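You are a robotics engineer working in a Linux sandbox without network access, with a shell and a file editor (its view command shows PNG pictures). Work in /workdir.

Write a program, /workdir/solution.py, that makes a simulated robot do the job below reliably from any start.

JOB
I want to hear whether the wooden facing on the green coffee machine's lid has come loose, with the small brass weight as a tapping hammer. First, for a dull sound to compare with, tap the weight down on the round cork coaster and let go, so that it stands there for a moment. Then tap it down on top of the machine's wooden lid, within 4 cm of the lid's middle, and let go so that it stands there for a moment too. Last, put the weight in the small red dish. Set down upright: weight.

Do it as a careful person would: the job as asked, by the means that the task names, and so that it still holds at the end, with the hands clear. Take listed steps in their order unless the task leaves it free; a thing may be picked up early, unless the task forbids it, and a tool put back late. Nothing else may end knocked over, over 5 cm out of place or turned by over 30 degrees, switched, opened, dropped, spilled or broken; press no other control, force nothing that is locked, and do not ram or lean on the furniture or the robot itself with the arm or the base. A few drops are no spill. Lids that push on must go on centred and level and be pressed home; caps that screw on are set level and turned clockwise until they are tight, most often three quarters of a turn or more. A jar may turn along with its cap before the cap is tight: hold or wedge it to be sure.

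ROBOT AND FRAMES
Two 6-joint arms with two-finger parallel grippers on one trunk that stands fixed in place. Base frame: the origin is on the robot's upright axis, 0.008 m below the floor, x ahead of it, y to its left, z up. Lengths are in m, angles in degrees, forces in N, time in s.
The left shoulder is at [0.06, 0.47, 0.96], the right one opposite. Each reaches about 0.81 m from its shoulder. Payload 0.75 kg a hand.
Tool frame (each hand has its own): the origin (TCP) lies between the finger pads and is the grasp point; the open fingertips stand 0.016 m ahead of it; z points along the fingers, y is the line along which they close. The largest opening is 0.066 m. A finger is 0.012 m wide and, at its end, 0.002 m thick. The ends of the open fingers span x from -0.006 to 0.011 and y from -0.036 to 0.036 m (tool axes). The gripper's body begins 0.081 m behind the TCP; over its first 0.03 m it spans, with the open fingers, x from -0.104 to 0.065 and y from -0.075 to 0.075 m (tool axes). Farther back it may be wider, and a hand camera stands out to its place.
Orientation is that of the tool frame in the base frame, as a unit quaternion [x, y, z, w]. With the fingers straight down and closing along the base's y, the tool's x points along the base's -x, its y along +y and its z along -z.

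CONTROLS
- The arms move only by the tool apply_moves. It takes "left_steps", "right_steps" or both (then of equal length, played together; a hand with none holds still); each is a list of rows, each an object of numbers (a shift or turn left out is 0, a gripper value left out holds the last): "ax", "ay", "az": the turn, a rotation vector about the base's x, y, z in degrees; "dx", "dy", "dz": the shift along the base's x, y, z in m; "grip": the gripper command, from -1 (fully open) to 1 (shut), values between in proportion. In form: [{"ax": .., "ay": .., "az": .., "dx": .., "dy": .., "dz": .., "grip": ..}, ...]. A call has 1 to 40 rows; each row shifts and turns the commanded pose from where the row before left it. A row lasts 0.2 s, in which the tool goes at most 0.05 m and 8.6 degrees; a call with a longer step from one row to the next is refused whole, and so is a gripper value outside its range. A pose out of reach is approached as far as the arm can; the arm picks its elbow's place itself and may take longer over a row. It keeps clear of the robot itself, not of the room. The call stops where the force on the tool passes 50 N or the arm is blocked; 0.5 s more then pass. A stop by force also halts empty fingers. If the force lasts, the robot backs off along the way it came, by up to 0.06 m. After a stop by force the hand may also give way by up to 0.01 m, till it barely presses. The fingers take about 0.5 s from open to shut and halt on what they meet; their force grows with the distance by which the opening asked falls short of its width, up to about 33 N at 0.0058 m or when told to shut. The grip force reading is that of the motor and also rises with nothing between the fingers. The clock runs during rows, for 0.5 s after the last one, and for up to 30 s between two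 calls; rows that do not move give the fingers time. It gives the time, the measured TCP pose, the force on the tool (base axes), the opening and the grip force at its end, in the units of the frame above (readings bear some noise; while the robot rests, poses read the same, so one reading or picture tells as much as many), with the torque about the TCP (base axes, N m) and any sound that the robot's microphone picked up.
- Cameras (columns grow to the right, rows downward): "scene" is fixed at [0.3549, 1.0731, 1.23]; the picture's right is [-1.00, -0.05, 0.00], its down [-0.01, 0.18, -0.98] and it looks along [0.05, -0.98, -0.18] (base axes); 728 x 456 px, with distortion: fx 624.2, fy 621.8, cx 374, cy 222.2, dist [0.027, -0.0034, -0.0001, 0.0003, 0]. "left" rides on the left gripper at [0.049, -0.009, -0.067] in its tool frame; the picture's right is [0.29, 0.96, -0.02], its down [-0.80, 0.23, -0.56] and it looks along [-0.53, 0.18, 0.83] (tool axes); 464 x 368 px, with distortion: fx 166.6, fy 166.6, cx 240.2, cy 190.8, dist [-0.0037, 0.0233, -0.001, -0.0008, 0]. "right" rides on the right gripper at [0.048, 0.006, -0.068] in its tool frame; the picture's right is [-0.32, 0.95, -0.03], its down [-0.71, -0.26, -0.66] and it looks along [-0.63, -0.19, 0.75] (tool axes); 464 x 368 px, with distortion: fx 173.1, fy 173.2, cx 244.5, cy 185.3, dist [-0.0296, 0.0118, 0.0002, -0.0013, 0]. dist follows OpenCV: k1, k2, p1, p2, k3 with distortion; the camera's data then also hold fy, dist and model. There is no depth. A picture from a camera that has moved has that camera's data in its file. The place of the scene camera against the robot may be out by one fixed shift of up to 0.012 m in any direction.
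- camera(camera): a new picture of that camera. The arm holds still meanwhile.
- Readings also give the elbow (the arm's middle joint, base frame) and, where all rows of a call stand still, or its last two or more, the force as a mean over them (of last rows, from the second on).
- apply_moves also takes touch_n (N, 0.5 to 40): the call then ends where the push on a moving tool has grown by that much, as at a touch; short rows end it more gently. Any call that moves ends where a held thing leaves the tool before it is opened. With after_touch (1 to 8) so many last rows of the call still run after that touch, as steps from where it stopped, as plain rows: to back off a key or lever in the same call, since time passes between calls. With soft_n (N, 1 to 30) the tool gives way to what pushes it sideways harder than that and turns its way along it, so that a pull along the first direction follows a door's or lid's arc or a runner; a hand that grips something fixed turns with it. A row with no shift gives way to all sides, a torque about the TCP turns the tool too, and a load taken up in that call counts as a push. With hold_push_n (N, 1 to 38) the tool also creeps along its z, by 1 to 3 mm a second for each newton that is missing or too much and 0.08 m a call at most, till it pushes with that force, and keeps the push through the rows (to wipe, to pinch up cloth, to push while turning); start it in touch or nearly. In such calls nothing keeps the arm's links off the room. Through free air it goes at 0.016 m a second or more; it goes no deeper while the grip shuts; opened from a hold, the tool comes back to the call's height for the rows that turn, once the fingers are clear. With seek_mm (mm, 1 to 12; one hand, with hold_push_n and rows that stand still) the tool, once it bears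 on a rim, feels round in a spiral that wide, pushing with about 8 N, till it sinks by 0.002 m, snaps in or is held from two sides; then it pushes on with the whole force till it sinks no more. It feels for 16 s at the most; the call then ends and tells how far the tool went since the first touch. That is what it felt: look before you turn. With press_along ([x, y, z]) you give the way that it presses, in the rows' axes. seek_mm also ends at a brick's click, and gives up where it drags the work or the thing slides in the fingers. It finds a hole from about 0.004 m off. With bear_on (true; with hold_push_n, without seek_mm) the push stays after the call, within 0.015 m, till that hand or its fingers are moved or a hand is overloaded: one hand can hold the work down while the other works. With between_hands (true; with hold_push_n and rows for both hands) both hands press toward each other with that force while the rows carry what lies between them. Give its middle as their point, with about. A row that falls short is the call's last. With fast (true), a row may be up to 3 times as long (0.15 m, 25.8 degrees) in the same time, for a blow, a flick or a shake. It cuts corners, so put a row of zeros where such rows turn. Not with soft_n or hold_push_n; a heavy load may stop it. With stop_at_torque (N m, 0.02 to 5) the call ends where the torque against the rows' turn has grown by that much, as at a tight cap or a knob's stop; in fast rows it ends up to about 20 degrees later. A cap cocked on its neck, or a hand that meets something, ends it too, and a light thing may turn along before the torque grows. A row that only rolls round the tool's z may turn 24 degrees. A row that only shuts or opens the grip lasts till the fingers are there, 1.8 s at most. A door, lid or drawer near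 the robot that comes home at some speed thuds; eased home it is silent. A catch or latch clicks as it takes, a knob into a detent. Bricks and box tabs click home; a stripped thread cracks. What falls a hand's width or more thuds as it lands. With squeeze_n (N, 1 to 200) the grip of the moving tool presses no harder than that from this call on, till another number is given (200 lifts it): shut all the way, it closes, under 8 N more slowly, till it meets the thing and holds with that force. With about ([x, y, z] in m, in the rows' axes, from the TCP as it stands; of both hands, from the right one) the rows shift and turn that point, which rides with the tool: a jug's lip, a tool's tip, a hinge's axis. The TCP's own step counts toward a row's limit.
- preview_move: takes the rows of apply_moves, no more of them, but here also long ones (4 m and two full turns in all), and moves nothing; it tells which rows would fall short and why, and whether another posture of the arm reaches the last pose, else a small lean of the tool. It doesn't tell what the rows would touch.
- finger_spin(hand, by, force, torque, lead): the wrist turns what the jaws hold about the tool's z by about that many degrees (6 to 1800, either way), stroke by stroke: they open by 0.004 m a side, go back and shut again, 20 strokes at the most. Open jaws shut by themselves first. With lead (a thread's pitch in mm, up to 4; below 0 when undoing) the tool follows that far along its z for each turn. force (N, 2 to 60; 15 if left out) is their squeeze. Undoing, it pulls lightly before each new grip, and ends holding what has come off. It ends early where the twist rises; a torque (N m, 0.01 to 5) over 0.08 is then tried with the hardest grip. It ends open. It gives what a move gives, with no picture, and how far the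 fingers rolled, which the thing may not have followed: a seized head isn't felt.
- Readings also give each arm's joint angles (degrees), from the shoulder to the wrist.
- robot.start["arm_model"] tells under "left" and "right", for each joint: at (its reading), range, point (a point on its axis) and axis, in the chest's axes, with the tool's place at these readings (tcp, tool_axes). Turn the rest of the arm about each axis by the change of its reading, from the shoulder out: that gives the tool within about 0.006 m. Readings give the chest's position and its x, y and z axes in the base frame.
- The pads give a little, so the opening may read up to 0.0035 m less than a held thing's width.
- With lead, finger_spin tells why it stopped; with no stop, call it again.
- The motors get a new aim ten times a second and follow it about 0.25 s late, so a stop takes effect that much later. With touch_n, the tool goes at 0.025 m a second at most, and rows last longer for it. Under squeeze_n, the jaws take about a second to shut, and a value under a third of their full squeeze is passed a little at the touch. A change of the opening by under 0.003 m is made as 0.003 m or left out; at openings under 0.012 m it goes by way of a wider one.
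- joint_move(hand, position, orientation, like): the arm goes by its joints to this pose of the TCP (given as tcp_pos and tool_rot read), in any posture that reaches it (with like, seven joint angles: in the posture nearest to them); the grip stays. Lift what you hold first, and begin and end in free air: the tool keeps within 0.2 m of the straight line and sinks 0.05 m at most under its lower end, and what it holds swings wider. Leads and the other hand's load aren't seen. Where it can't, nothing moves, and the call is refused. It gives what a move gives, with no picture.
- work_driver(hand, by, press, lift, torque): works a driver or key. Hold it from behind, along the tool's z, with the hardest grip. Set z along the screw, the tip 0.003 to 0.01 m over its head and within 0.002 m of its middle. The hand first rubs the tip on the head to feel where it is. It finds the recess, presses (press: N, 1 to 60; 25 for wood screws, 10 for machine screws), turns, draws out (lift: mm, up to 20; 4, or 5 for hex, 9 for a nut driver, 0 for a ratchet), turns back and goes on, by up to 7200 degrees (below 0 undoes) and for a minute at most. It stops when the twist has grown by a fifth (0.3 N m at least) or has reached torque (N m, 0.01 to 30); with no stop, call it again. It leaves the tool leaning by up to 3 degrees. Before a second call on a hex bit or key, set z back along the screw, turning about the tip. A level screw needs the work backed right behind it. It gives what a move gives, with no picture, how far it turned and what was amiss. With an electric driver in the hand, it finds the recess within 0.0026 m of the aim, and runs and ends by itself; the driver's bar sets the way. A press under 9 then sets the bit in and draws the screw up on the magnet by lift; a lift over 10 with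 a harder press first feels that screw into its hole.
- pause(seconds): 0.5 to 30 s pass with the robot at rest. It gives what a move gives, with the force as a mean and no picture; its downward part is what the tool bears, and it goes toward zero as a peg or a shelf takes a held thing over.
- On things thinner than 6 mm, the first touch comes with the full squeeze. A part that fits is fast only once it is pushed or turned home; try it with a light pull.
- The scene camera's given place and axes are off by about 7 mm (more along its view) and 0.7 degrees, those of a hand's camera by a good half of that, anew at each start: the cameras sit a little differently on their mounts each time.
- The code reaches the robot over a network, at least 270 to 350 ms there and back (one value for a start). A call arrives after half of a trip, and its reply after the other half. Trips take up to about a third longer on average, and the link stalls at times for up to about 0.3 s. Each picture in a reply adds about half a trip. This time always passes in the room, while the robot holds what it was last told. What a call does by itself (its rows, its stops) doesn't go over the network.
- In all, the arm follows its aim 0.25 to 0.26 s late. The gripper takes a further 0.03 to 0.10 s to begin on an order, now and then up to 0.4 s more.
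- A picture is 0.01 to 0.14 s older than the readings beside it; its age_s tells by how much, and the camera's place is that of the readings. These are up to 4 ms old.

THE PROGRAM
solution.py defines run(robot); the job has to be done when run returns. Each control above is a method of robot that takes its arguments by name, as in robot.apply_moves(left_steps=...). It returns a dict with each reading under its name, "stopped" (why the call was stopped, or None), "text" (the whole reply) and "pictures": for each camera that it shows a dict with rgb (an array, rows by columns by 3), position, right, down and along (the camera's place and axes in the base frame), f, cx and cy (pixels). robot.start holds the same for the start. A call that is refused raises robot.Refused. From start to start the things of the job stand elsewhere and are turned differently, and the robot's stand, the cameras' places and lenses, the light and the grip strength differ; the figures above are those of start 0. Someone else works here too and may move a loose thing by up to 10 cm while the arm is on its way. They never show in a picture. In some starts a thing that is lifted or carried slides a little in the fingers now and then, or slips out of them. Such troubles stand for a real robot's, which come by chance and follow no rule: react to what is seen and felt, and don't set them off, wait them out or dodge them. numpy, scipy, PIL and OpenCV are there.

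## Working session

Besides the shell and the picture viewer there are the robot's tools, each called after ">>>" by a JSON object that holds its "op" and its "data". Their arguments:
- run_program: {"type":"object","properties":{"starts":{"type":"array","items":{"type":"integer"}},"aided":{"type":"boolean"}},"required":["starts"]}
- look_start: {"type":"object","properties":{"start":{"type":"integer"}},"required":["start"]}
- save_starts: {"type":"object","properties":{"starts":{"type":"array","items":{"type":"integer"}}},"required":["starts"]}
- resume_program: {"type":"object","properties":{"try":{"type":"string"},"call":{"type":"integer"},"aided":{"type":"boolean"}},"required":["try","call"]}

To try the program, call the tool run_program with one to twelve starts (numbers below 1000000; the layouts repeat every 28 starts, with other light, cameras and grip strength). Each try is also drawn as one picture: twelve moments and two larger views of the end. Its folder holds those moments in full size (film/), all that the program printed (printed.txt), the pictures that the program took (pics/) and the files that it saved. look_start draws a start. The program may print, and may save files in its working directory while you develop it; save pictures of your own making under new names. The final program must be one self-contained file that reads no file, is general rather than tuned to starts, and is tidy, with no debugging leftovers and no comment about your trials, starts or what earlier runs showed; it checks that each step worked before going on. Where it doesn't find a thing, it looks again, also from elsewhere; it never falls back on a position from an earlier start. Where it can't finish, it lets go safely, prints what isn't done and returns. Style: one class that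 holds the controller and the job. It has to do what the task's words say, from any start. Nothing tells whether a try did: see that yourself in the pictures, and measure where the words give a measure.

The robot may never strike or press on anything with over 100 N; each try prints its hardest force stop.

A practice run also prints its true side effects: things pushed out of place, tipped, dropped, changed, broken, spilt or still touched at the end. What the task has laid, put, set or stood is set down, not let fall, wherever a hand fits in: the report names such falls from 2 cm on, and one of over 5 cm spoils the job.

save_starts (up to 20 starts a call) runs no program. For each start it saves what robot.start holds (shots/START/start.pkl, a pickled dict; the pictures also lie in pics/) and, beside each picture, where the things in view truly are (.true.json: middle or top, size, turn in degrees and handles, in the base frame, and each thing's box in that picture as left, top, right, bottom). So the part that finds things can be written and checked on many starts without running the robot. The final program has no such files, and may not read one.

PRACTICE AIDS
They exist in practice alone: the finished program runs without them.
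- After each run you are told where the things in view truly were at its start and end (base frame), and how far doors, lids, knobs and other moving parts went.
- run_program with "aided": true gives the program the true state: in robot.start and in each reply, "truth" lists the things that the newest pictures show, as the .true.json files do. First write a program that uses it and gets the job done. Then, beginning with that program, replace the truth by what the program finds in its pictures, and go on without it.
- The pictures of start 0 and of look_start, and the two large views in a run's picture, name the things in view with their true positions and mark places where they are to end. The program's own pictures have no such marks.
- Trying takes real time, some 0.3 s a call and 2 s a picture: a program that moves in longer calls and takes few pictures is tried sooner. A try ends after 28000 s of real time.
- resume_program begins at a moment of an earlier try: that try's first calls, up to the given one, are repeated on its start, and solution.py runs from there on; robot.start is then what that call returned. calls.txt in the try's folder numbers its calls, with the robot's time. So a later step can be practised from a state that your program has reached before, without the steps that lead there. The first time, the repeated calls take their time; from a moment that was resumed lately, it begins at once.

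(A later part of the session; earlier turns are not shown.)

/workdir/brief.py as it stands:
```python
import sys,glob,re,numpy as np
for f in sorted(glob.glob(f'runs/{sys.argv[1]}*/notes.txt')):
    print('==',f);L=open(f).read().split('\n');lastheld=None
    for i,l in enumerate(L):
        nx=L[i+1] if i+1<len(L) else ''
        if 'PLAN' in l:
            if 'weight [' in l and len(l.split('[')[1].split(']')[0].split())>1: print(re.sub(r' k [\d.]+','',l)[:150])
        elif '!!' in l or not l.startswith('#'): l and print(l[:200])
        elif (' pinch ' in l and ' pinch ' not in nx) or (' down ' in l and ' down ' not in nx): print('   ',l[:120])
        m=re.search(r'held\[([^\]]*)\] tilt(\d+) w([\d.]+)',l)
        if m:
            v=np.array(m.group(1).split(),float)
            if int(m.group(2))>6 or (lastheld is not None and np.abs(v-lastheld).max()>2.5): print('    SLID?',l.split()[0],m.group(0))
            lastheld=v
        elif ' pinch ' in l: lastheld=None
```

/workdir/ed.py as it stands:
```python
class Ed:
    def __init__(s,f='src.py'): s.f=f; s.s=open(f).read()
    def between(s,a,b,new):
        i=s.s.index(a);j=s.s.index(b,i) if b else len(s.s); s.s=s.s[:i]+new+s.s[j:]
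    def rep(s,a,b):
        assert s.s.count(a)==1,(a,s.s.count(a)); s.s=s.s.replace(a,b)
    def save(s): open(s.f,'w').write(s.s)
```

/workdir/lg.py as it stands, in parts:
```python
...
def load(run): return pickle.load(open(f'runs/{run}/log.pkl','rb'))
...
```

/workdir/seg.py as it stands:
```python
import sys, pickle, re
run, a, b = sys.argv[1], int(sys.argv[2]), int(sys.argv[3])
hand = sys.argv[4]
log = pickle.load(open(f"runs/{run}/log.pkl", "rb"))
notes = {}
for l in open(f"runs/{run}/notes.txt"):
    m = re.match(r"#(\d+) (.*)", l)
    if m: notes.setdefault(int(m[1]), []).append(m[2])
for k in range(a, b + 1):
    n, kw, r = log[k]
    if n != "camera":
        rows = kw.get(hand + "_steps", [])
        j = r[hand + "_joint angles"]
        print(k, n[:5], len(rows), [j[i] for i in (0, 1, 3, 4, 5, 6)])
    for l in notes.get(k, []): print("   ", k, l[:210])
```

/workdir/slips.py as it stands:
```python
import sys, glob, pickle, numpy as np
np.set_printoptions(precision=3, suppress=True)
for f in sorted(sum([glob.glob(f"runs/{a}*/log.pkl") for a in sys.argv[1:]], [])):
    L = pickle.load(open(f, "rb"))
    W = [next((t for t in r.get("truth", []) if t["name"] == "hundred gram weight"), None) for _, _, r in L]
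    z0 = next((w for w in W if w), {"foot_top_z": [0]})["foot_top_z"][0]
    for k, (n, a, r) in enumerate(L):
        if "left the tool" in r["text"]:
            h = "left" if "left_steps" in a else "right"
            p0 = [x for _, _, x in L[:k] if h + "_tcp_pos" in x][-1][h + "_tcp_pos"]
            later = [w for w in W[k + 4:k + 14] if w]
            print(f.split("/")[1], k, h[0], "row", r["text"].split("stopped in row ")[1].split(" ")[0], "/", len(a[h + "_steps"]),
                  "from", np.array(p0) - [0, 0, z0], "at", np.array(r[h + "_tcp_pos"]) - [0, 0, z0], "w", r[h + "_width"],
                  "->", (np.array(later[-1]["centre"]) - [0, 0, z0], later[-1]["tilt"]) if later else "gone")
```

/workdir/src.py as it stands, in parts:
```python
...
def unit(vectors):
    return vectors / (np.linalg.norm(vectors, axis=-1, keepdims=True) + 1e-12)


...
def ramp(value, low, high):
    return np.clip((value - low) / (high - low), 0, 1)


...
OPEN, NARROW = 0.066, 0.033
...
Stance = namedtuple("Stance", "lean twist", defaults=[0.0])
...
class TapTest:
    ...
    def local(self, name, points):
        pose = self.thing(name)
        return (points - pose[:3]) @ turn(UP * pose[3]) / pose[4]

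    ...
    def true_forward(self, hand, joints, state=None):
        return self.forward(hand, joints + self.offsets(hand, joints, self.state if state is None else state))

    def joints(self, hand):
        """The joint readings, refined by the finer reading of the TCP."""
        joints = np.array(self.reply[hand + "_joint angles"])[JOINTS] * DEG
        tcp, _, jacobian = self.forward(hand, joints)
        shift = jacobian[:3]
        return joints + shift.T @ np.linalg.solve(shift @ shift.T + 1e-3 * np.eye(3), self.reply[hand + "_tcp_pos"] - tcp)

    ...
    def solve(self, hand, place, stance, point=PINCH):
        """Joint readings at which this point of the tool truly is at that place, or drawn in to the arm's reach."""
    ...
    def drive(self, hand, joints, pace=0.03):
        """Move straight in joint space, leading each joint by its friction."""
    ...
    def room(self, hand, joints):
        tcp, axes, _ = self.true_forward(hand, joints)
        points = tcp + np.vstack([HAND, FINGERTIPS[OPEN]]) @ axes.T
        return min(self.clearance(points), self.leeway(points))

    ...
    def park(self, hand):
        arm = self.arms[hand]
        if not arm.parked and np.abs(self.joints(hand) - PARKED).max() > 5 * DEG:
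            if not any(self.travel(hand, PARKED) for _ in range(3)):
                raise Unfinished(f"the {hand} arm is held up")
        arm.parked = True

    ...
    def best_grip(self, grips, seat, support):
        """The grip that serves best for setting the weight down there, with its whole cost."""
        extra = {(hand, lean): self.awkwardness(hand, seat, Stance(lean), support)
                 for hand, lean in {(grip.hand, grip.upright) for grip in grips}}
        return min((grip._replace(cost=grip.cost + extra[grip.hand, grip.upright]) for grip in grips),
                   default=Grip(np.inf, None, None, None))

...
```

```bash
cd /workdir && python3 brief.py 015_start41 | cut -c1-170; python3 brief.py 015_start49 | tail -5 | cut -c1-170
```

```text
== runs/015_start41/notes.txt
#24 PLAN coaster right cost 1.0 [32.  0. 32.] counter weight [ 375.8 -208.4  795.5] t 40.6 ([0.424, -0.007, 0.805], 0.789, 0)
#33 PLAN coaster right cost 0.8 [26.  0. 26.] counter weight [ 375.  -208.9  797.2] t 64.6 ([0.46, 0.064, 0.805], 0.789, 0)
    #45 pinch [ 0.6 -0.1  1.8] F [-9.8, -11.9, 4.8] 0.066 ([0.46, 0.064, 0.805], 0.789, 0)
#49 apply_moves t=90.6 !! ['stopped in row 8 (right hand): the held thing left the tool; the commanded pose is now the measured one']
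#59 PLAN counter left cost 68.1 [-40.  157.5  48. ] counter lying weight [350.  -35.  792.9] t 106.8 ([0.454, -0.088, 0.8], 0.784, 90, 16.0)
    #76 pinch [-1.8  3.5 -9.5] F [5.1, -4.2, 15.5] 0.0323 ([0.454, -0.088, 0.8], 0.784, 90, 16.0)
#78 PLAN counter left cost 75.0 [-48.  159.6  42. ] counter lying weight [315.  -35.  791.2] t 149.6 ([0.454, -0.088, 0.8], 0.784, 90, 16.0)
    #94 pinch [2.2 0.6 1.8] F [-0.6, -3.7, -5.5] 0.032 ([0.454, -0.088, 0.8], 0.784, 90, 16.0)
    #114 down [ 0.1 -3.1  0.4] F [2.0, -0.9, 4.4] 0.0214 ([0.313, -0.042, 0.805], 0.789, 1)
#124 PLAN coaster right cost 0.3 [22.  0. 22.] counter weight [ 376.9 -212.7  796.6] t 238.7 ([0.314, -0.043, 0.805], 0.789, 0)
    #138 pinch [-0.6 -1.3 -0.5] F [5.6, 12.1, -2.3] 0.066 ([0.314, -0.043, 0.805], 0.789, 0)
    #157 down [ 2.3  1.5 -0.1] F [7.5, 6.6, 15.1] 0.0214 ([0.377, -0.216, 0.81], 0.795, 0)
#163 PLAN lid right cost 0.1 [26.  0. 26.] coaster weight [ 551.7 -110.5 1024.7] t 310.0 ([0.377, -0.216, 0.81], 0.795, 0)
    #173 pinch [ 0.2  0.3 -0.4] F [-9.8, -5.6, 6.3] 0.066 ([0.377, -0.216, 0.81], 0.795, 0)
#176 apply_moves t=331.0 !! ['stopped in row 8 (right hand): the held thing left the tool; the commanded pose is now the measured one']
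#190 PLAN counter right cost 46.6 [-24.  150.4  48. ] coaster lying weight [ 315.  -140.   790.4] t 354.6 ([0.321, -0.231, 0.806], 0.79, 91, -75.0)
#201 PLAN counter right cost 52.5 [-20.  153.4  48. ] coaster lying weight [ 315.  -140.   790.3] t 376.6 ([0.321, -0.231, 0.806], 0.79, 91, -75.0)
    #211 pinch [-1.   0.2 -1.3] F [-2.4, -1.2, 7.1] 0.066 ([0.321, -0.231, 0.806], 0.79, 91, -75.0)
    SLID? #216 held[-0.4 -0.8 -1.3] tilt22 w0.0214
    SLID? #218 held[-1.3 -0.7 -1.6] tilt23 w0.0214
    SLID? #220 held[-1.1 -0.9 -1.6] tilt23 w0.0214
    #229 down [1.9 2.2 4.5] F [0.8, 0.4, 8.8] 0.0214 ([0.319, -0.135, 0.807], 0.787, 22)
#239 PLAN lid right cost 0.1 [26.  0. 26.] counter weight [ 552.2 -110.2 1023.4] t 444.4 ([0.315, -0.142, 0.805], 0.789, 0)
    #250 pinch [ 0.5 -1.1 -0.6] F [-8.0, -8.7, 5.4] 0.066 ([0.315, -0.142, 0.805], 0.789, 0)
    #267 down [0.8 0.4 4. ] F [-24.6, -17.5, -12.1] 0.0214 ([0.552, -0.114, 1.039], 1.024, 0)
#273 PLAN dish right cost 0.1 [26.  0. 26.] lid weight [353.5 119.  795.3] t 501.2 ([0.553, -0.113, 1.039], 1.024, 0)
    #283 pinch [ 0.5 -0.9 -0.3] F [28.9, 20.7, 11.1] 0.066 ([0.553, -0.113, 1.039], 1.024, 0)
#287 apply_moves t=525.1 !! ['heard: thud, thud', 'stopped in row 10 (right hand): the held thing left the tool; the commanded pose is now the measured one']
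#288 apply_moves t=526.4 !! ['right hand out of reach, approached as far as the arm can: row 1 (row 1: the arm is stretched; short by 0.008 m and 0.0 degrees)']
#293 PLAN counter left cost 15.8 [48.  0. 48.] counter weight [ 350.  -105.   788.4] t 534.2 ([0.673, 0.081, 0.8], 0.785, 90, -124.0)
#303 PLAN counter left cost 42.2 [ 48.  -0. -40.] counter lying weight [350.  210.  788.4] t 557.2 ([0.674, 0.083, 0.8], 0.784, 90, -124.0)
    #315 pinch [-1.4 -1.5  0.8] F [13.9, -7.8, -1.0] 0.066 ([0.674, 0.083, 0.8], 0.784, 90, -124.0)
#320 apply_moves t=585.8 !! ["left hand out of reach, approached as far as the arm can: row 2 (row 2: the arm can't take that pose from this posture; short by 0.007 m and
    #341 down [ 1.5 -1.2 -1. ] F [3.8, -3.5, 15.3] 0.0214 ([0.348, 0.205, 0.807], 0.791, 3)
#355 PLAN dish left cost 0.0 [22.  0. 22.] counter weight [353.2 117.9 795.6] t 645.6 ([0.352, 0.207, 0.805], 0.789, 0)
    #366 pinch [-0.2 -0.5  0.3] F [-8.3, 7.2, 5.3] 0.0656 ([0.352, 0.207, 0.805], 0.789, 0)
    #384 down [ 1.3 -2.3 -0.6] F [-0.6, -1.3, 14.0] 0.0214 ([0.349, 0.103, 0.811], 0.795, 1)
    #72 pinch [-1.2  0.1 -1.3] F [-4.9, 11.7, 3.7] 0.066 ([0.334, -0.009, 0.831], 0.815, 0)
    #93 down [1.2 0.4 5.6] F [-7.6, 8.1, 0.8] 0.0221 ([0.585, 0.029, 1.067], 1.051, 1)
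#99 PLAN counter left cost 10.9 [46.  0. 46.] lid weight [ 350. -105.  807.] t 154.5 ([0.585, 0.029, 1.067], 1.051, 0)
    #108 pinch [-0.2  0.   0.1] F [-23.6, 20.5, -10.5] 0.066 ([0.585, 0.029, 1.067], 1.051, 0)
#112 apply_moves t=177.9 !! ['heard: thud, thud, thud', 'stopped in row 10 (left hand): the held thing left the tool; the commanded pose is now the measured one']
```

```bash
cd /workdir && python3 slips.py 00[5-9] 01 2>&1 | sed 's/array//' | tail -40
```

```text
008_start1 145 r row 8 / 8 from [ 0.503 -0.077  0.252] at [ 0.492 -0.088  0.316] w 0.0 -> (([ 0.523, -0.092,  0.032]), 0)
008_start4 39 l row 6 / 8 from [ 0.3   -0.016  0.023] at [ 0.298 -0.008  0.083] w 0.0 -> (([ 0.304, -0.003,  0.016]), 0)
011_start5 468 r row 3 / 3 from [ 0.311 -0.003  0.044] at [ 0.31  -0.003  0.04 ] w 0.0 -> (([0.482, 0.011, 0.011]), 91)
012_start18 80 l row 8 / 8 from [ 0.361 -0.002  0.022] at [0.348 0.016 0.089] w 0.0 -> (([0.331, 0.057, 0.012]), 91)
012_start18 149 l row 8 / 13 from [0.293 0.232 0.086] at [0.312 0.205 0.223] w 0.0 -> (([0.453, 0.2  , 0.016]), 0)
012_start18 241 l row 8 / 8 from [ 0.317 -0.133  0.017] at [ 0.309 -0.12   0.077] w 0.0 -> (([ 0.292, -0.126,  0.012]), 91)
012_start25 74 r row 7 / 9 from [ 0.299 -0.025  0.029] at [ 0.293 -0.042  0.078] w 0.0 -> (([ 0.302, -0.035,  0.022]), 0)
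012_start25 129 r row 6 / 8 from [ 0.552 -0.037  0.263] at [ 0.539 -0.049  0.317] w 0.0 -> (([ 0.557, -0.031,  0.255]), 0)
014_start64 43 r row 7 / 7 from [0.351 0.021 0.106] at [0.259 0.044 0.113] w 0.0 -> (([0.234, 0.049, 0.017]), 91)
015_start40 38 l row 6 / 8 from [0.333 0.146 0.017] at [0.334 0.146 0.073] w 0.0 -> (([0.329, 0.154, 0.016]), 0)
015_start41 49 r row 8 / 9 from [0.459 0.063 0.071] at [ 0.396 -0.02   0.119] w 0.0 -> (([ 0.454, -0.088,  0.011]), 90)
015_start41 176 r row 8 / 8 from [ 0.379 -0.214  0.026] at [ 0.379 -0.215  0.094] w 0.0 -> (([ 0.321, -0.231,  0.017]), 91)
015_start41 287 r row 10 / 13 from [ 0.535 -0.125  0.331] at [0.365 0.032 0.328] w 0.0 -> (([0.674, 0.083, 0.011]), 90)
015_start42 73 l row 7 / 8 from [ 0.314 -0.088  0.028] at [ 0.314 -0.086  0.089] w 0.0 -> (([ 0.31 , -0.08 ,  0.021]), 0)
015_start45 74 r row 6 / 8 from [ 0.285 -0.132  0.03 ] at [ 0.286 -0.133  0.089] w 0.0 -> (([ 0.284, -0.132,  0.021]), 0)
015_start49 112 l row 10 / 12 from [0.562 0.042 0.318] at [ 0.35  -0.066  0.329] w 0.0 -> (([-0.308, -0.841, -0.803]), 90)
015_start58 150 l row 8 / 8 from [0.35  0.004 0.02 ] at [0.351 0.006 0.083] w 0.0 -> (([0.338, 0.09 , 0.011]), 91)
```

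```bash
cd /workdir && python3 seg.py 015_start41 371 390 left | cut -c1-170; python3 - <<'EOF'
import pickle
L = pickle.load(open("/workdir/runs/015_start41/log.pkl", "rb"))
for name in ("garlic dish", "cork coaster", "coffee machine"):
    last = None
    for k, (n, a, r) in enumerate(L):
        t = next((t for t in r.get("truth", []) if t["name"] == name), None)
        if t and t["centre"] != last: last = t["centre"]; print(name, k, last)
EOF
python3 seg.py 015_start41 69 77 left | cut -c1-170; python3 seg.py 015_start41 196 200 right | cut -c1-170
```

```text
    371 left d:1.00 (n29 s8 r0.2 e-0.3) held[  5.2 -12.7   2.3] tilt0 w0.0214 | d[ 4.2 14.   0.3]
372 apply 6 [51.1, 15.0, 111.6, -0.2, 31.3, 9.3]
    373 left d:0.99 (n26 s2 r0.3 e-0.2) held[  6. -12.   1.] tilt1 w0.0214 | d[ 4.3 13.9  0.2]
374 apply 6 [50.9, 19.5, 111.7, 0.0, 27.6, 8.9]
    375 left d:0.99 (n21 s0 r0.4 e0.0) held[  5.5 -12.2   0.8] tilt0 w0.0214 | d[ 4.3 13.8  0.3]
    375 down [-4.2  3.6 20.5] F [-2.7, 1.3, 4.6] 0.0214 ([0.344, 0.109, 0.832], 0.817, 0)
376 apply 3 [50.7, 20.3, 111.7, 0.1, 26.3, 8.5]
    376 down [-1.7  2.  15.8] F [-7.8, 7.5, 4.2] 0.0214 ([0.346, 0.107, 0.828], 0.812, 0)
377 apply 3 [50.7, 20.9, 111.7, -0.5, 25.4, 8.4]
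    377 down [-0.   1.5 12.1] F [-7.7, 8.5, 3.5] 0.0214 ([0.348, 0.107, 0.824], 0.808, 1)
378 apply 3 [50.8, 21.6, 111.2, -0.1, 25.2, 8.8]
    378 down [ 0.1 -1.   8.8] F [-7.9, 11.7, 3.4] 0.0214 ([0.348, 0.104, 0.821], 0.805, 0)
379 apply 3 [50.8, 22.0, 111.2, 0.2, 24.4, 8.1]
    379 down [ 0.9 -2.4  6.4] F [-5.0, 4.0, 2.4] 0.0214 ([0.349, 0.103, 0.818], 0.802, 1)
380 apply 3 [50.6, 22.4, 111.3, 0.1, 24.4, 7.7]
    380 down [ 0.9 -0.1  3.2] F [2.6, -2.2, 5.5] 0.0214 ([0.349, 0.105, 0.815], 0.799, 0)
381 apply 3 [50.7, 22.9, 111.4, -0.4, 23.8, 8.5]
    381 down [ 0.5 -0.4 -0.4] F [2.8, 0.1, 5.6] 0.0214 ([0.349, 0.105, 0.811], 0.795, 0)
382 apply 3 [50.7, 22.9, 111.5, -0.2, 23.3, 8.5]
    382 down [ 1.  -1.7 -0.6] F [0.7, -0.5, 10.8] 0.0214 ([0.349, 0.103, 0.811], 0.795, 1)
383 apply 3 [50.6, 22.9, 111.5, 0.5, 23.1, 7.8]
    383 down [ 1.1 -2.3 -0.7] F [1.5, -2.2, 12.8] 0.0214 ([0.349, 0.103, 0.811], 0.795, 1)
384 apply 3 [50.7, 22.9, 111.6, 0.1, 23.0, 7.1]
    384 down [ 1.3 -2.3 -0.6] F [-0.6, -1.3, 14.0] 0.0214 ([0.349, 0.103, 0.811], 0.795, 1)
385 apply 4 [50.8, 22.9, 111.6, 0.0, 22.9, 6.9]
386 apply 4 [50.8, 22.9, 111.6, -0.4, 22.9, 6.9]
387 apply 8 [51.1, 14.3, 111.6, -0.1, 31.7, 9.4]
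388 apply 4 [51.2, 14.3, 111.8, -0.3, 31.6, 9.7]
389 pause 0 [51.2, 14.3, 111.8, -0.3, 31.6, 9.7]
    390 left d:0.86 (n35 s3 r0.2 e-0.4) w:0.97 <+0.87 310> (n32 s3 r0.5 e-0.7)  | d[ 5.3 16.6  0.3] w[ 7.9 15.1 -0.5]
garlic dish 0 [0.351, 0.118, 0.805]
garlic dish 335 [0.35, 0.117, 0.807]
garlic dish 336 [0.351, 0.116, 0.807]
garlic dish 337 [0.351, 0.113, 0.809]
garlic dish 338 [0.351, 0.111, 0.81]
garlic dish 343 [0.35, 0.108, 0.809]
garlic dish 344 [0.349, 0.104, 0.805]
garlic dish 382 [0.35, 0.103, 0.805]
garlic dish 383 [0.35, 0.102, 0.805]
garlic dish 386 [0.349, 0.101, 0.805]
garlic dish 387 [0.348, 0.101, 0.805]
cork coaster 0 [0.375, -0.216, 0.792]
cork coaster 154 [0.376, -0.216, 0.792]
cork coaster 175 [0.377, -0.217, 0.792]
cork coaster 176 [0.349, -0.224, 0.792]
cork coaster 214 [0.349, -0.225, 0.792]
coffee machine 0 [0.623, -0.125, 0.903]
coffee machine 75 [0.623, -0.126, 0.903]
coffee machine 76 [0.624, -0.126, 0.903]
69 apply 5 [47.7, 52.1, 58.6, 34.2, 36.9, 132.6]
    70 left c:1.00 (n30 s0 r0.1 e0.0) w:0.98 <-2.02 100> (n43 s2 r0.7 e-0.5)  | c[2.  3.5 2. ] w[ 3.2 -2.2  7.1]
71 apply 4 [47.8, 52.3, 58.2, 33.8, 36.8, 133.2]
72 apply 5 [48.2, 55.0, 56.2, 33.8, 36.2, 133.3]
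    73 left c:1.00 (n26 s0 r0.1 e0.0) w:0.99 (n43 s1 r1.0 e-0.3)  | c[2.  3.8 2.2] w[ 3.1 -2.   7.5]
74 apply 3 [48.2, 56.4, 54.0, 33.4, 37.1, 133.4]
    74 pinch [ -1.    1.1 -10. ] F [-18.9, 20.6, 6.8] 0.033 ([0.454, -0.088, 0.8], 0.784, 90, 16.0)
75 apply 4 [48.2, 56.6, 54.0, 34.1, 36.4, 133.7]
    75 pinch [-1.7  2.9 -9.9] F [-3.8, 8.4, 13.5] 0.0326 ([0.454, -0.088, 0.8], 0.784, 90, 16.0)
76 apply 4 [48.3, 56.5, 54.4, 34.3, 35.6, 132.6]
    76 pinch [-1.8  3.5 -9.5] F [5.1, -4.2, 15.5] 0.0323 ([0.454, -0.088, 0.8], 0.784, 90, 16.0)
77 apply 6 [47.7, 52.3, 60.0, 33.9, 37.4, 132.7]
196 apply 5 [51.2, 5.6, 133.9, -35.3, 26.0, -109.5]
    197 right c:1.00 (n31 s0 r0.2 e0.0) w:0.80 <-0.47 190> (n46 s0 r1.4 e-0.2) (Mn45 s0 r1.4 e-0.2)  | c[1.  1.4 1.1]
    198 right c:1.00 (n31 s0 r0.1 e0.0) w:0.79 <-0.46 190> (n47 s1 r1.4 e-0.3) (Mn46 s0 r1.4 e-0.3)  | c[1.  1.3 1.1]
199 apply 6 [52.1, -1.4, 132.9, -28.0, 33.4, -117.8]
200 apply 4 [52.1, -1.4, 132.9, -28.0, 33.4, -117.8]
```

```bash
cd /workdir && cp src.py src_v4.py && python3 - <<'EOF'
from ed import Ed
e = Ed()
e.rep("0.0011 * view.focal[0]", "0.0014 * view.focal[0]")
e.rep("OPEN, NARROW = 0.066, 0.033\n", "OPEN, NARROW = 0.066, 0.033\nSQUEEZE = 15\n")
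e.rep("squeeze_n=200", "squeeze_n=SQUEEZE")
e.between("    def travel(self, hand, goal):", "    def park(self, hand):", '''    def route(self, hand, start, goal, cut=0.0, radius=1.0, rise=0.0):
        """Joint angles along a way that goes up first and down last, and the least room on it.

        Its corner over the lower end may be cut, and its top drawn in to a radius and raised.
        """
        shoulder, ends = self.arms[hand].points[1], [self.true_forward(hand, joints)[:2] for joints in (start, goal)]
        top, way = max((tcp for tcp, _ in ends), key=lambda tcp: tcp[2]), [start]
        for tcp, axes in ends:
            out = unit((tcp - shoulder) * [1, 1, 0])
            via = np.r_[(shoulder + out * min(radius, (tcp - shoulder) @ out))[:2], top[2] + rise]
            if np.linalg.norm(via - tcp) > 0.03:
                stance = Stance(np.arctan2(axes[:, 2] @ out, -axes[2, 2]))
                way.append(self.solve(hand, via + cut * (top - via), stance, np.zeros(3)))
        way.append(goal)
        return way[1:], min(self.room(hand, q) for a, b in zip(way, way[1:]) for q in np.linspace(a, b, 15))

    def choose_route(self, hand, goal):
        """The weight is carried high no farther than it must; ways are drawn in where room is short."""
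        start, routes = self.joints(hand), []
        for cut in (0.6, 0.45, 0.3) if self.arms[hand].held is not None else ():
            way, least = self.route(hand, start, goal, cut=cut)
            if least > 0.04:
                return way
        wanted = min(0.04, self.room(hand, start) - 0.004, self.room(hand, goal) - 0.004)
        for radius, rise in ((1.0, 0.0), (0.55, 0.0), (0.48, 0.02), (0.42, 0.04), (0.34, 0.06)):
            routes.append(self.route(hand, start, goal, radius=radius, rise=rise))
            if routes[-1][1] > wanted:
                break
        return max(routes, key=lambda route: route[1])[0]

    def travel(self, hand, goal):
        pace = 0.04 if self.arms[hand].held is None else 0.03
        return all(self.drive(hand, joints, pace) for joints in self.choose_route(hand, goal))

''')
e.rep('''    def plan(self, grips, target):''', '''    def drawback(self, spot):
        """What speaks against a spot for changing the grip: a long carry, the counter's edge, the dish."""
        carry, to_dish = (np.hypot(*self.local(name, spot)[:2]) for name in ("weight", "dish"))
        return 8 * carry + 1.5 * ramp(spot[0], 0.35, 0.28) + 4 * ramp(to_dish, 0.17, 0.08)

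    def plan(self, grips, target):''')
e.rep('''                near_edge = 1.5 * ramp(spot[0], 0.35, 0.28)
                cost = first.cost + 6 + far + near_edge + self.best_grip(onward, seat, target).cost
''', '''                cost = first.cost + 5 + far + self.drawback(spot) + self.best_grip(onward, seat, target).cost
''')
e.rep("if first.cost + 6 < grip.cost:", "if first.cost + 5 + self.drawback(spot) < grip.cost:")
e.save()
EOF
cat src.py devtail.py > solution.py; python3 t11.py 015 2>&1 | cut -c1-12,60-220
```

```text
015_start40 k0.034 spots 42 8s | coa l22 0 | lid l50 9 | cou l50 16
015_start41  34 8s | coa r32 1 | lid r26 0 | dis r26 0
015_start42 003 spots 45 8s | coa l22 0 | lid l36 1 | cou l36 7
015_start43 001 spots 43 9s | coa l22 0 | lid r40 2 | cou r40 7
015_start44 ots 25 8s | coa l22 0 | lid l40 2 | cou l40 7
015_start45 021 spots 54 8s | coa l22 0 | lid r28 0 | cou r28 6
015_start47 009 spots 31 9s | coa r22 0 | lid r46 4 | cou r46 12
015_start48 004 spots 41 8s | coa l22 0 | lid r40 2 | cou r40 7
015_start49 06 spots 42 6s | coa r28 0 | lid l48 4 | cou l46 11
015_start58 22 spots 49 4s | coa l20 0 | lid r34 4 | cou r34 6
```

>>> {"op": "run_program", "data": {"starts": [41,42,45,46,49,50,51,52,53,64], "aided": true}}

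```text
start 41: the program ran to its end; ended at 231 s after 127 calls; force stops 0; side effects: none; picture: runs/016_start41/film.png
truly, at the start (base frame, m): hundred gram weight middle [0.424, -0.007, 0.805], turned 61.0 degrees; cork coaster middle [0.375, -0.216, 0.792], turned -51.0 degrees; coffee machine middle [0.623, -0.125, 0.903], turned -102.0 degrees; garlic dish middle [0.351, 0.118, 0.805], turned -154.0 degrees; capsule lid middle [0.56, -0.112, 1.02], turned to -0.0 degrees (shut 0.0, open 85.0); kettle lid middle [0.567, -0.293, 0.997], turned to -0.0 degrees (shut 0.0, open 82.0); coffee machine lungo button middle [0.656, -0.161, 1.02], slid to -0.0 (shut 0.0, open 0.003); coffee machine espresso button middle [0.662, -0.133, 1.02], slid to -0.0 (shut 0.0, open 0.003); coffee machine power button middle [0.668, -0.104, 1.02], slid to -0.0 (shut 0.0, open 0.003); kettle switch middle [0.507, -0.214, 0.824], turned to 0.0 degrees (shut 0.0, open 14.0); glass kettle middle [0.549, -0.268, 0.903], turned 128.0 degrees
truly, at the end (base frame, m): hundred gram weight middle [0.352, 0.116, 0.811], turned 69.0 degrees; cork coaster middle [0.378, -0.216, 0.792], turned -51.0 degrees; coffee machine middle [0.623, -0.125, 0.903], turned -102.0 degrees; garlic dish middle [0.352, 0.117, 0.805], turned -155.0 degrees; kettle lid middle [0.567, -0.293, 0.997], turned to -0.0 degrees (shut 0.0, open 82.0); pantry door latch bolt middle [0.24, -0.845, 0.982], slid to -0.0 (shut 0.0, open 0.012)
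truly, parts that move: capsule lid turns from 0 (shut) to 85 (open) degrees: -0 at the start, -0 to -0 on the way, -0 at the end; kettle lid turns from 0 (shut) to 82 (open) degrees: -0 at the start, -0 to -0 on the way, -0 at the end; coffee machine lungo button slides from 0 (shut) to 3 (open) mm: -0 at the start, -0 to -0 on the way, -0 at the end; coffee machine espresso button slides from 0 (shut) to 3 (open) mm: -0 at the start, -0 to -0 on the way, -0 at the end; coffee machine power button slides from 0 (shut) to 3 (open) mm: -0 at the start, -0 to -0 on the way, -0 at the end; kettle switch turns from 0 (shut) to 14 (open) degrees: 0 at the start, 0 to 0 on the way, 0 at the end; dishwasher programme dial turns from 0 (shut) to 120 (open) degrees: 0 at the start, 0 to 0 on the way, 0 at the end; dishwasher start button slides from 0 (shut) to 3 (open) mm: -0 at the start, -0 to -0 on the way, -0 at the end
Set down and let go: coaster.
Set down and let go: lid.
Set down and let go: dish.

start 42: the program ran to its end; ended at 398 s after 232 calls; force stops 0; side effects: none; picture: runs/016_start42/film.png
truly, at the start (base frame, m): hundred gram weight middle [0.289, 0.077, 0.816], turned 55.0 degrees; cork coaster middle [0.309, -0.091, 0.803], turned 173.0 degrees; coffee machine middle [0.617, 0.037, 0.915], turned -93.0 degrees; garlic dish middle [0.55, 0.184, 0.816], turned 114.0 degrees; pantry door latch bolt middle [0.338, -0.742, 0.995], slid to -0.0 (shut 0.0, open 0.012); capsule lid middle [0.551, 0.041, 1.034], turned to -0.0 degrees (shut 0.0, open 85.0); pantry door handle middle [0.408, -0.771, 0.996], turned to -0.0 degrees (shut 0.0, open 38.0); coffee machine power button middle [0.659, 0.064, 1.034], slid to -0.0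 (shut 0.0, open 0.003); coffee machine espresso button middle [0.657, 0.034, 1.034], slid to -0.0 (shut 0.0, open 0.003); coffee machine lungo button middle [0.655, 0.005, 1.034], slid to -0.0 (shut 0.0, open 0.003)
truly, at the end (base frame, m): hundred gram weight middle [0.551, 0.183, 0.822], turned 159.0 degrees; cork coaster middle [0.309, -0.091, 0.803], turned 173.0 degrees; coffee machine middle [0.617, 0.037, 0.915], turned -93.0 degrees; garlic dish middle [0.55, 0.184, 0.816], turned 114.0 degrees; pantry door latch bolt middle [0.338, -0.742, 0.995], slid to -0.0 (shut 0.0, open 0.012); pantry door handle middle [0.408, -0.771, 0.996], turned to -0.0 degrees (shut 0.0, open 38.0)
truly, parts that move: pantry door latch bolt slides from 0 (shut) to 12 (open) mm: -0 at the start, -0 to -0 on the way, -0 at the end; capsule lid turns from 0 (shut) to 85 (open) degrees: -0 at the start, -0 to -0 on the way, -0 at the end; pantry door handle turns from 0 (shut) to 38 (open) degrees: -0 at the start, -0 to -0 on the way, -0 at the end; coffee machine power button slides from 0 (shut) to 3 (open) mm: -0 at the start, -0 to -0 on the way, -0 at the end; coffee machine espresso button slides from 0 (shut) to 3 (open) mm: -0 at the start, -0 to -0 on the way, -0 at the end; coffee machine lungo button slides from 0 (shut) to 3 (open) mm: -0 at the start, -0 to -0 on the way, -0 at the end; kettle lid turns from 0 (shut) to 82 (open) degrees: -0 at the start, -0 to -0 on the way, -0 at the end; kettle switch turns from 0 (shut) to 14 (open) degrees: 0 at the start, 0 to 0 on the way, 0 at the end
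Set down and let go: coaster.
Set down and let go: lid.
The weight slipped out of the fingers.
Set down and let go: dish.

start 45: the program ran to its end; ended at 389 s after 226 calls; force stops 0; side effects: none; picture: runs/016_start45/film.png
truly, at the start (base frame, m): hundred gram weight middle [0.29, 0.103, 0.819], turned 43.0 degrees; cork coaster middle [0.28, -0.128, 0.806], turned 127.0 degrees; coffee machine middle [0.59, -0.078, 0.92], turned -98.0 degrees; garlic dish middle [0.556, 0.077, 0.82], turned -171.0 degrees; kettle lid middle [0.544, -0.252, 1.015], turned to -0.0 degrees (shut 0.0, open 82.0); pantry door latch bolt middle [0.246, -0.834, 1.0], slid to -0.0 (shut 0.0, open 0.012); pantry door handle middle [0.314, -0.869, 1.001], turned to -0.0 degrees (shut 0.0, open 38.0); tap spout middle [0.678, 0.653, 1.061], turned to 0.0 degrees (shut 0.0, open 60.0); glass kettle middle [0.523, -0.229, 0.92], turned 131.0 degrees
truly, at the end (base frame, m): hundred gram weight middle [0.551, 0.081, 0.826], turned 65.0 degrees; cork coaster middle [0.279, -0.13, 0.806], turned 127.0 degrees; coffee machine middle [0.59, -0.078, 0.92], turned -98.0 degrees; garlic dish middle [0.55, 0.081, 0.82], turned -172.0 degrees; kettle lid middle [0.544, -0.252, 1.015], turned to -0.0 degrees (shut 0.0, open 82.0); pantry door latch bolt middle [0.246, -0.834, 1.0], slid to -0.0 (shut 0.0, open 0.012); pantry door handle middle [0.314, -0.869, 1.001], turned to -0.0 degrees (shut 0.0, open 38.0); glass kettle middle [0.523, -0.229, 0.92], turned 131.0 degrees
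truly, parts that move: kettle lid turns from 0 (shut) to 82 (open) degrees: -0 at the start, -0 to -0 on the way, -0 at the end; pantry door latch bolt slides from 0 (shut) to 12 (open) mm: -0 at the start, -0 to -0 on the way, -0 at the end; pantry door handle turns from 0 (shut) to 38 (open) degrees: -0 at the start, -0 to -0 on the way, -0 at the end; tap spout turns from 0 (shut) to 60 (open) degrees: 0 at the start, 0 to 0 on the way, 0 at the end; capsule lid turns from 0 (shut) to 85 (open) degrees: -0 at the start, -0 to -0 on the way, -0 at the end; coffee machine lungo button slides from 0 (shut) to 3 (open) mm: -0 at the start, -0 to -0 on the way, -0 at the end; kettle switch turns from 0 (shut) to 14 (open) degrees: 0 at the start, 0 to 0 on the way, 0 at the end; coffee machine espresso button slides from 0 (shut) to 3 (open) mm: -0 at the start, -0 to -0 on the way, -0 at the end
Set down and let go: coaster.
Set down and let go: lid.
The weight slipped out of the fingers.
Set down and let go: dish.

start 46: the program ran to its end; ended at 342 s after 198 calls; force stops 0; side effects: none; picture: runs/016_start46/film.png
truly, at the start (base frame, m): hundred gram weight middle [0.408, 0.202, 0.828], turned 112.0 degrees; cork coaster middle [0.347, -0.016, 0.815], turned 153.0 degrees; coffee machine middle [0.571, 0.012, 0.93], turned -94.0 degrees; garlic dish middle [0.542, 0.21, 0.829], turned 115.0 degrees; capsule lid middle [0.504, 0.016, 1.05], turned to -0.0 degrees (shut 0.0, open 85.0); pantry door latch bolt middle [0.305, -0.804, 1.011], slid to -0.0 (shut 0.0, open 0.012); coffee machine power button middle [0.614, 0.038, 1.049], slid to -0.0 (shut 0.0, open 0.003); pantry door handle middle [0.374, -0.84, 1.011], turned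 to -0.0 degrees (shut 0.0, open 38.0); coffee machine espresso button middle [0.612, 0.009, 1.049], slid to -0.0 (shut 0.0, open 0.003); coffee machine lungo button middle [0.61, -0.021, 1.049], slid to -0.0 (shut 0.0, open 0.003); kettle lid middle [0.603, -0.215, 1.026], turned to -0.0 degrees (shut 0.0, open 82.0)
truly, at the end (base frame, m): hundred gram weight middle [0.541, 0.21, 0.835], turned 130.0 degrees; cork coaster middle [0.345, -0.017, 0.815], turned 153.0 degrees; coffee machine middle [0.571, 0.012, 0.93], turned -94.0 degrees; garlic dish middle [0.541, 0.211, 0.829], turned 115.0 degrees; pantry door latch bolt middle [0.305, -0.804, 1.011], slid to -0.0 (shut 0.0, open 0.012); pantry door handle middle [0.374, -0.84, 1.011], turned to -0.0 degrees (shut 0.0, open 38.0); kettle lid middle [0.603, -0.215, 1.026], turned to -0.0 degrees (shut 0.0, open 82.0)
truly, parts that move: capsule lid turns from 0 (shut) to 85 (open) degrees: -0 at the start, -0 to -0 on the way, -0 at the end; pantry door latch bolt slides from 0 (shut) to 12 (open) mm: -0 at the start, -0 to -0 on the way, -0 at the end; coffee machine power button slides from 0 (shut) to 3 (open) mm: -0 at the start, -0 to -0 on the way, -0 at the end; pantry door handle turns from 0 (shut) to 38 (open) degrees: -0 at the start, -0 to -0 on the way, -0 at the end; coffee machine espresso button slides from 0 (shut) to 3 (open) mm: -0 at the start, -0 to -0 on the way, -0 at the end; coffee machine lungo button slides from 0 (shut) to 3 (open) mm: -0 at the start, -0 to -0 on the way, -0 at the end; kettle lid turns from 0 (shut) to 82 (open) degrees: -0 at the start, -0 to -0 on the way, -0 at the end; kettle switch turns from 0 (shut) to 14 (open) degrees: 0 at the start, 0 to 0 on the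 way, 0 at the end
Set down and let go: coaster.
Set down and let go: lid.
Set down and let go: dish.

start 49: the program ran to its end; ended at 281 s after 174 calls; force stops 0; side effects: none; picture: runs/016_start49/film.png
truly, at the start (base frame, m): hundred gram weight middle [0.403, 0.116, 0.825], turned 40.0 degrees; cork coaster middle [0.333, -0.008, 0.812], turned 74.0 degrees; coffee machine middle [0.659, 0.026, 0.927], turned -91.0 degrees; garlic dish middle [0.404, 0.253, 0.826], turned -21.0 degrees; pantry door latch bolt middle [0.409, -0.779, 1.008], slid to -0.0 (shut 0.0, open 0.012); capsule lid middle [0.592, 0.027, 1.047], turned to -0.0 degrees (shut 0.0, open 85.0); pantry door handle middle [0.482, -0.806, 1.009], turned to -0.0 degrees (shut 0.0, open 38.0)
truly, at the end (base frame, m): hundred gram weight middle [0.404, 0.253, 0.832], turned 47.0 degrees; cork coaster middle [0.333, -0.008, 0.812], turned 74.0 degrees; coffee machine middle [0.659, 0.026, 0.927], turned -91.0 degrees; garlic dish middle [0.404, 0.253, 0.826], turned -21.0 degrees; pantry door latch bolt middle [0.409, -0.779, 1.008], slid to -0.0 (shut 0.0, open 0.012)
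truly, parts that move: pantry door latch bolt slides from 0 (shut) to 12 (open) mm: -0 at the start, -0 to -0 on the way, -0 at the end; capsule lid turns from 0 (shut) to 85 (open) degrees: -0 at the start, -0 to -0 on the way, -0 at the end; pantry door handle turns from 0 (shut) to 38 (open) degrees: -0 at the start, -0 to -0 on the way, -0 at the end; kettle lid turns from 0 (shut) to 82 (open) degrees: -0 at the start, -0 to -0 on the way, -0 at the end; kettle switch turns from 0 (shut) to 14 (open) degrees: 0 at the start, 0 to 0 on the way, 0 at the end; coffee machine lungo button slides from 0 (shut) to 3 (open) mm: -0 at the start, -0 to -0 on the way, -0 at the end; coffee machine espresso button slides from 0 (shut) to 3 (open) mm: -0 at the start, -0 to -0 on the way, -0 at the end; dishwasher start button slides from 0 (shut) to 3 (open) mm: -0 at the start, -0 to -0 on the way, -0 at the end
Set down and let go: coaster.
Set down and let go: lid.
Set down and let go: dish.

start 50: the program ran to its end; ended at 483 s after 281 calls; force stops 0; side effects: none; picture: runs/016_start50/film.png
truly, at the start (base frame, m): hundred gram weight middle [0.445, -0.008, 0.802], turned 117.0 degrees; cork coaster middle [0.327, -0.145, 0.789], turned 121.0 degrees; coffee machine middle [0.63, -0.074, 0.9], turned -104.0 degrees; garlic dish middle [0.587, 0.091, 0.802], turned -150.0 degrees; capsule lid middle [0.567, -0.059, 1.016], turned to -0.0 degrees (shut 0.0, open 85.0); kettle lid middle [0.568, -0.239, 0.993], turned to -0.0 degrees (shut 0.0, open 82.0); coffee machine lungo button middle [0.661, -0.111, 1.016], slid to -0.0 (shut 0.0, open 0.003); kettle switch middle [0.511, -0.159, 0.821], turned to 0.0 degrees (shut 0.0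, open 14.0); coffee machine espresso button middle [0.668, -0.083, 1.016], slid to -0.0 (shut 0.0, open 0.003); coffee machine power button middle [0.675, -0.056, 1.016], slid to -0.0 (shut 0.0, open 0.003)
truly, at the end (base frame, m): hundred gram weight middle [0.589, 0.088, 0.808], turned -153.0 degrees; cork coaster middle [0.327, -0.145, 0.789], turned 121.0 degrees; coffee machine middle [0.63, -0.074, 0.9], turned -104.0 degrees; garlic dish middle [0.587, 0.091, 0.802], turned -150.0 degrees; pantry door latch bolt middle [0.222, -0.777, 0.978], slid to -0.0 (shut 0.0, open 0.012); kettle lid middle [0.568, -0.239, 0.993], turned to -0.0 degrees (shut 0.0, open 82.0); pantry door handle middle [0.284, -0.818, 0.979], turned to -0.0 degrees (shut 0.0, open 38.0)
truly, parts that move: capsule lid turns from 0 (shut) to 85 (open) degrees: -0 at the start, -0 to -0 on the way, -0 at the end; kettle lid turns from 0 (shut) to 82 (open) degrees: -0 at the start, -0 to -0 on the way, -0 at the end; coffee machine lungo button slides from 0 (shut) to 3 (open) mm: -0 at the start, -0 to -0 on the way, -0 at the end; kettle switch turns from 0 (shut) to 14 (open) degrees: 0 at the start, 0 to 0 on the way, 0 at the end; coffee machine espresso button slides from 0 (shut) to 3 (open) mm: -0 at the start, -0 to -0 on the way, -0 at the end; coffee machine power button slides from 0 (shut) to 3 (open) mm: -0 at the start, -0 to -0 on the way, -0 at the end; pantry door latch bolt slides from 0 (shut) to 12 (open) mm: -0 at the start, -0 to -0 on the way, -0 at the end; pantry door handle turns from 0 (shut) to 38 (open) degrees: -0 at the start, -0 to -0 on the way, -0 at the end
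The weight slipped out of the fingers.
The weight slipped out of the fingers.
Set down and let go: coaster.
Set down and let go: lid.
Set down and let go: dish.

start 51: the program ran to its end; ended at 309 s after 174 calls; force stops 0; side effects: none; picture: runs/016_start51/film.png
truly, at the start (base frame, m): hundred gram weight middle [0.384, 0.09, 0.812], turned -66.0 degrees; cork coaster middle [0.394, -0.115, 0.799], turned -146.0 degrees; coffee machine middle [0.651, -0.113, 0.912], turned -103.0 degrees; garlic dish middle [0.505, 0.089, 0.813], turned -57.0 degrees; kettle lid middle [0.59, -0.282, 1.007], turned to -0.0 degrees (shut 0.0, open 82.0); pantry door latch bolt middle [0.243, -0.835, 0.992], slid to -0.0 (shut 0.0, open 0.012); pantry door handle middle [0.307, -0.876, 0.993], turned to -0.0 degrees (shut 0.0, open 38.0)
truly, at the end (base frame, m): hundred gram weight middle [0.501, 0.092, 0.819], turned -46.0 degrees; cork coaster middle [0.394, -0.115, 0.799], turned -146.0 degrees; coffee machine middle [0.651, -0.113, 0.912], turned -103.0 degrees; garlic dish middle [0.504, 0.091, 0.813], turned -57.0 degrees; kettle lid middle [0.59, -0.282, 1.007], turned to -0.0 degrees (shut 0.0, open 82.0); pantry door latch bolt middle [0.243, -0.835, 0.992], slid to -0.0 (shut 0.0, open 0.012); pantry door handle middle [0.307, -0.876, 0.993], turned to -0.0 degrees (shut 0.0, open 38.0)
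truly, parts that move: kettle lid turns from 0 (shut) to 82 (open) degrees: -0 at the start, -0 to -0 on the way, -0 at the end; pantry door latch bolt slides from 0 (shut) to 12 (open) mm: -0 at the start, -0 to -0 on the way, -0 at the end; pantry door handle turns from 0 (shut) to 38 (open) degrees: -0 at the start, -0 to -0 on the way, -0 at the end; capsule lid turns from 0 (shut) to 85 (open) degrees: -0 at the start, -0 to -0 on the way, -0 at the end; kettle switch turns from 0 (shut) to 14 (open) degrees: 0 at the start, 0 to 0 on the way, 0 at the end; coffee machine lungo button slides from 0 (shut) to 3 (open) mm: -0 at the start, -0 to -0 on the way, -0 at the end; coffee machine espresso button slides from 0 (shut) to 3 (open) mm: -0 at the start, -0 to -0 on the way, -0 at the end; coffee machine power button slides from 0 (shut) to 3 (open) mm: -0 at the start, -0 to -0 on the way, -0 at the end
Set down and let go: coaster.
Set down and let go: lid.
Set down and let go: dish.

start 52: the program ran to its end; ended at 320 s after 174 calls; force stops 0; side effects: none; picture: runs/016_start52/film.png
truly, at the start (base frame, m): hundred gram weight middle [0.379, -0.011, 0.804], turned -57.0 degrees; cork coaster middle [0.361, -0.151, 0.791], turned 10.0 degrees; coffee machine middle [0.552, -0.077, 0.902], turned -86.0 degrees; garlic dish middle [0.527, 0.109, 0.804], turned 61.0 degrees; capsule lid middle [0.488, -0.082, 1.018], turned to -0.0 degrees (shut 0.0, open 85.0); coffee machine lungo button middle [0.594, -0.103, 1.018], slid to -0.0 (shut 0.0, open 0.003); coffee machine espresso button middle [0.592, -0.074, 1.018], slid to -0.0 (shut 0.0, open 0.003); coffee machine power button middle [0.59, -0.046, 1.018], slid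 to -0.0 (shut 0.0, open 0.003); tap spout middle [0.674, 0.597, 1.039], turned to 0.0 degrees (shut 0.0, open 60.0); kettle lid middle [0.608, -0.295, 0.995], turned to -0.0 degrees (shut 0.0, open 82.0); water tank lid middle [0.659, -0.07, 1.012], turned -79.0 degrees
truly, at the end (base frame, m): hundred gram weight middle [0.525, 0.109, 0.81], turned 53.0 degrees; cork coaster middle [0.361, -0.151, 0.791], turned 10.0 degrees; coffee machine middle [0.552, -0.077, 0.902], turned -86.0 degrees; garlic dish middle [0.526, 0.108, 0.804], turned 62.0 degrees; kettle lid middle [0.608, -0.295, 0.995], turned to -0.0 degrees (shut 0.0, open 82.0); tap spout middle [0.674, 0.597, 1.039], turned to 0.0 degrees (shut 0.0, open 60.0)
truly, parts that move: capsule lid turns from 0 (shut) to 85 (open) degrees: -0 at the start, -0 to -0 on the way, -0 at the end; coffee machine lungo button slides from 0 (shut) to 3 (open) mm: -0 at the start, -0 to -0 on the way, -0 at the end; coffee machine espresso button slides from 0 (shut) to 3 (open) mm: -0 at the start, -0 to -0 on the way, -0 at the end; coffee machine power button slides from 0 (shut) to 3 (open) mm: -0 at the start, -0 to -0 on the way, -0 at the end; tap spout turns from 0 (shut) to 60 (open) degrees: 0 at the start, 0 to 0 on the way, 0 at the end; kettle lid turns from 0 (shut) to 82 (open) degrees: -0 at the start, -0 to -0 on the way, -0 at the end; kettle switch turns from 0 (shut) to 14 (open) degrees: 0 at the start, 0 to 0 on the way, 0 at the end; dishwasher power button slides from 0 (shut) to 3 (open) mm: -0 at the start, -0 to -0 on the way, -0 at the end
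Set down and let go: coaster.
Set down and let go: lid.
Set down and let go: dish.

start 53: the program ran to its end; ended at 313 s after 176 calls; force stops 0; side effects: none; picture: runs/016_start53/film.png
truly, at the start (base frame, m): hundred gram weight middle [0.401, -0.007, 0.814], turned -172.0 degrees; cork coaster middle [0.3, -0.029, 0.801], turned -55.0 degrees; coffee machine middle [0.631, -0.045, 0.914], turned -100.0 degrees; garlic dish middle [0.451, 0.101, 0.815], turned -174.0 degrees; pantry door latch bolt middle [0.263, -0.792, 0.995], slid to -0.0 (shut 0.0, open 0.012); capsule lid middle [0.566, -0.034, 1.034], turned to -0.0 degrees (shut 0.0, open 85.0); pantry door handle middle [0.329, -0.829, 0.996], turned to -0.0 degrees (shut 0.0, open 38.0); kettle lid middle [0.579, -0.218, 1.01], turned to -0.0 degrees (shut 0.0, open 82.0)
truly, at the end (base frame, m): hundred gram weight middle [0.453, 0.1, 0.82], turned -168.0 degrees; cork coaster middle [0.3, -0.029, 0.801], turned -55.0 degrees; coffee machine middle [0.631, -0.045, 0.914], turned -100.0 degrees; garlic dish middle [0.451, 0.101, 0.815], turned -174.0 degrees; pantry door latch bolt middle [0.263, -0.792, 0.995], slid to -0.0 (shut 0.0, open 0.012); pantry door handle middle [0.329, -0.829, 0.996], turned to -0.0 degrees (shut 0.0, open 38.0); kettle lid middle [0.579, -0.218, 1.01], turned to -0.0 degrees (shut 0.0, open 82.0)
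truly, parts that move: pantry door latch bolt slides from 0 (shut) to 12 (open) mm: -0 at the start, -0 to -0 on the way, -0 at the end; capsule lid turns from 0 (shut) to 85 (open) degrees: -0 at the start, -0 to -0 on the way, -0 at the end; pantry door handle turns from 0 (shut) to 38 (open) degrees: -0 at the start, -0 to -0 on the way, -0 at the end; kettle lid turns from 0 (shut) to 82 (open) degrees: -0 at the start, -0 to -0 on the way, -0 at the end; kettle switch turns from 0 (shut) to 14 (open) degrees: 0 at the start, 0 to 0 on the way, 0 at the end; coffee machine lungo button slides from 0 (shut) to 3 (open) mm: -0 at the start, -0 to -0 on the way, -0 at the end; coffee machine espresso button slides from 0 (shut) to 3 (open) mm: -0 at the start, -0 to -0 on the way, -0 at the end; coffee machine power button slides from 0 (shut) to 3 (open) mm: -0 at the start, -0 to -0 on the way, -0 at the end
Set down and let go: coaster.
Set down and let go: lid.
Set down and let go: dish.

start 64: the program ran to its end; ended at 362 s after 204 calls; force stops 0; side effects: none; picture: runs/016_start64/film.png
truly, at the start (base frame, m): hundred gram weight middle [0.349, 0.028, 0.804], turned 89.0 degrees; cork coaster middle [0.257, 0.049, 0.791], turned -61.0 degrees; coffee machine middle [0.573, -0.053, 0.902], turned -96.0 degrees; garlic dish middle [0.395, 0.16, 0.804], turned 44.0 degrees; capsule lid middle [0.509, -0.046, 1.019], turned to -0.0 degrees (shut 0.0, open 85.0); kettle lid middle [0.534, -0.225, 0.996], turned to -0.0 degrees (shut 0.0, open 82.0); coffee machine lungo button middle [0.61, -0.085, 1.018], slid to -0.0 (shut 0.0, open 0.003); coffee machine espresso button middle [0.613, -0.057, 1.018], slid to -0.0 (shut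 0.0, open 0.003); coffee machine power button middle [0.616, -0.028, 1.018], slid to -0.0 (shut 0.0, open 0.003); kettle switch middle [0.467, -0.153, 0.823], turned to 0.0 degrees (shut 0.0, open 14.0); glass kettle middle [0.513, -0.203, 0.902], turned 133.0 degrees; water tank lid middle [0.68, -0.064, 1.013], turned -89.0 degrees
truly, at the end (base frame, m): hundred gram weight middle [0.395, 0.162, 0.81], turned -40.0 degrees; cork coaster middle [0.257, 0.048, 0.791], turned -61.0 degrees; coffee machine middle [0.573, -0.053, 0.902], turned -96.0 degrees; garlic dish middle [0.393, 0.162, 0.804], turned 43.0 degrees; kettle lid middle [0.534, -0.225, 0.996], turned to -0.0 degrees (shut 0.0, open 82.0); pantry door latch bolt middle [0.262, -0.806, 0.981], slid to -0.0 (shut 0.0, open 0.012); pantry door handle middle [0.33, -0.838, 0.982], turned to -0.0 degrees (shut 0.0, open 38.0)
truly, parts that move: capsule lid turns from 0 (shut) to 85 (open) degrees: -0 at the start, -0 to -0 on the way, -0 at the end; kettle lid turns from 0 (shut) to 82 (open) degrees: -0 at the start, -0 to -0 on the way, -0 at the end; coffee machine lungo button slides from 0 (shut) to 3 (open) mm: -0 at the start, -0 to -0 on the way, -0 at the end; coffee machine espresso button slides from 0 (shut) to 3 (open) mm: -0 at the start, -0 to -0 on the way, -0 at the end; coffee machine power button slides from 0 (shut) to 3 (open) mm: -0 at the start, -0 to -0 on the way, -0 at the end; kettle switch turns from 0 (shut) to 14 (open) degrees: 0 at the start, 0 to 0 on the way, 0 at the end; dishwasher programme dial turns from 0 (shut) to 120 (open) degrees: 0 at the start, 0 to 0 on the way, 0 at the end; tap spout turns from 0 (shut) to 60 (open) degrees: 0 at the start, 0 to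 0 on the way, 0 at the end
Set down and let go: coaster.
Set down and let go: lid.
The weight slipped out of the fingers.
Set down and let go: dish.
```

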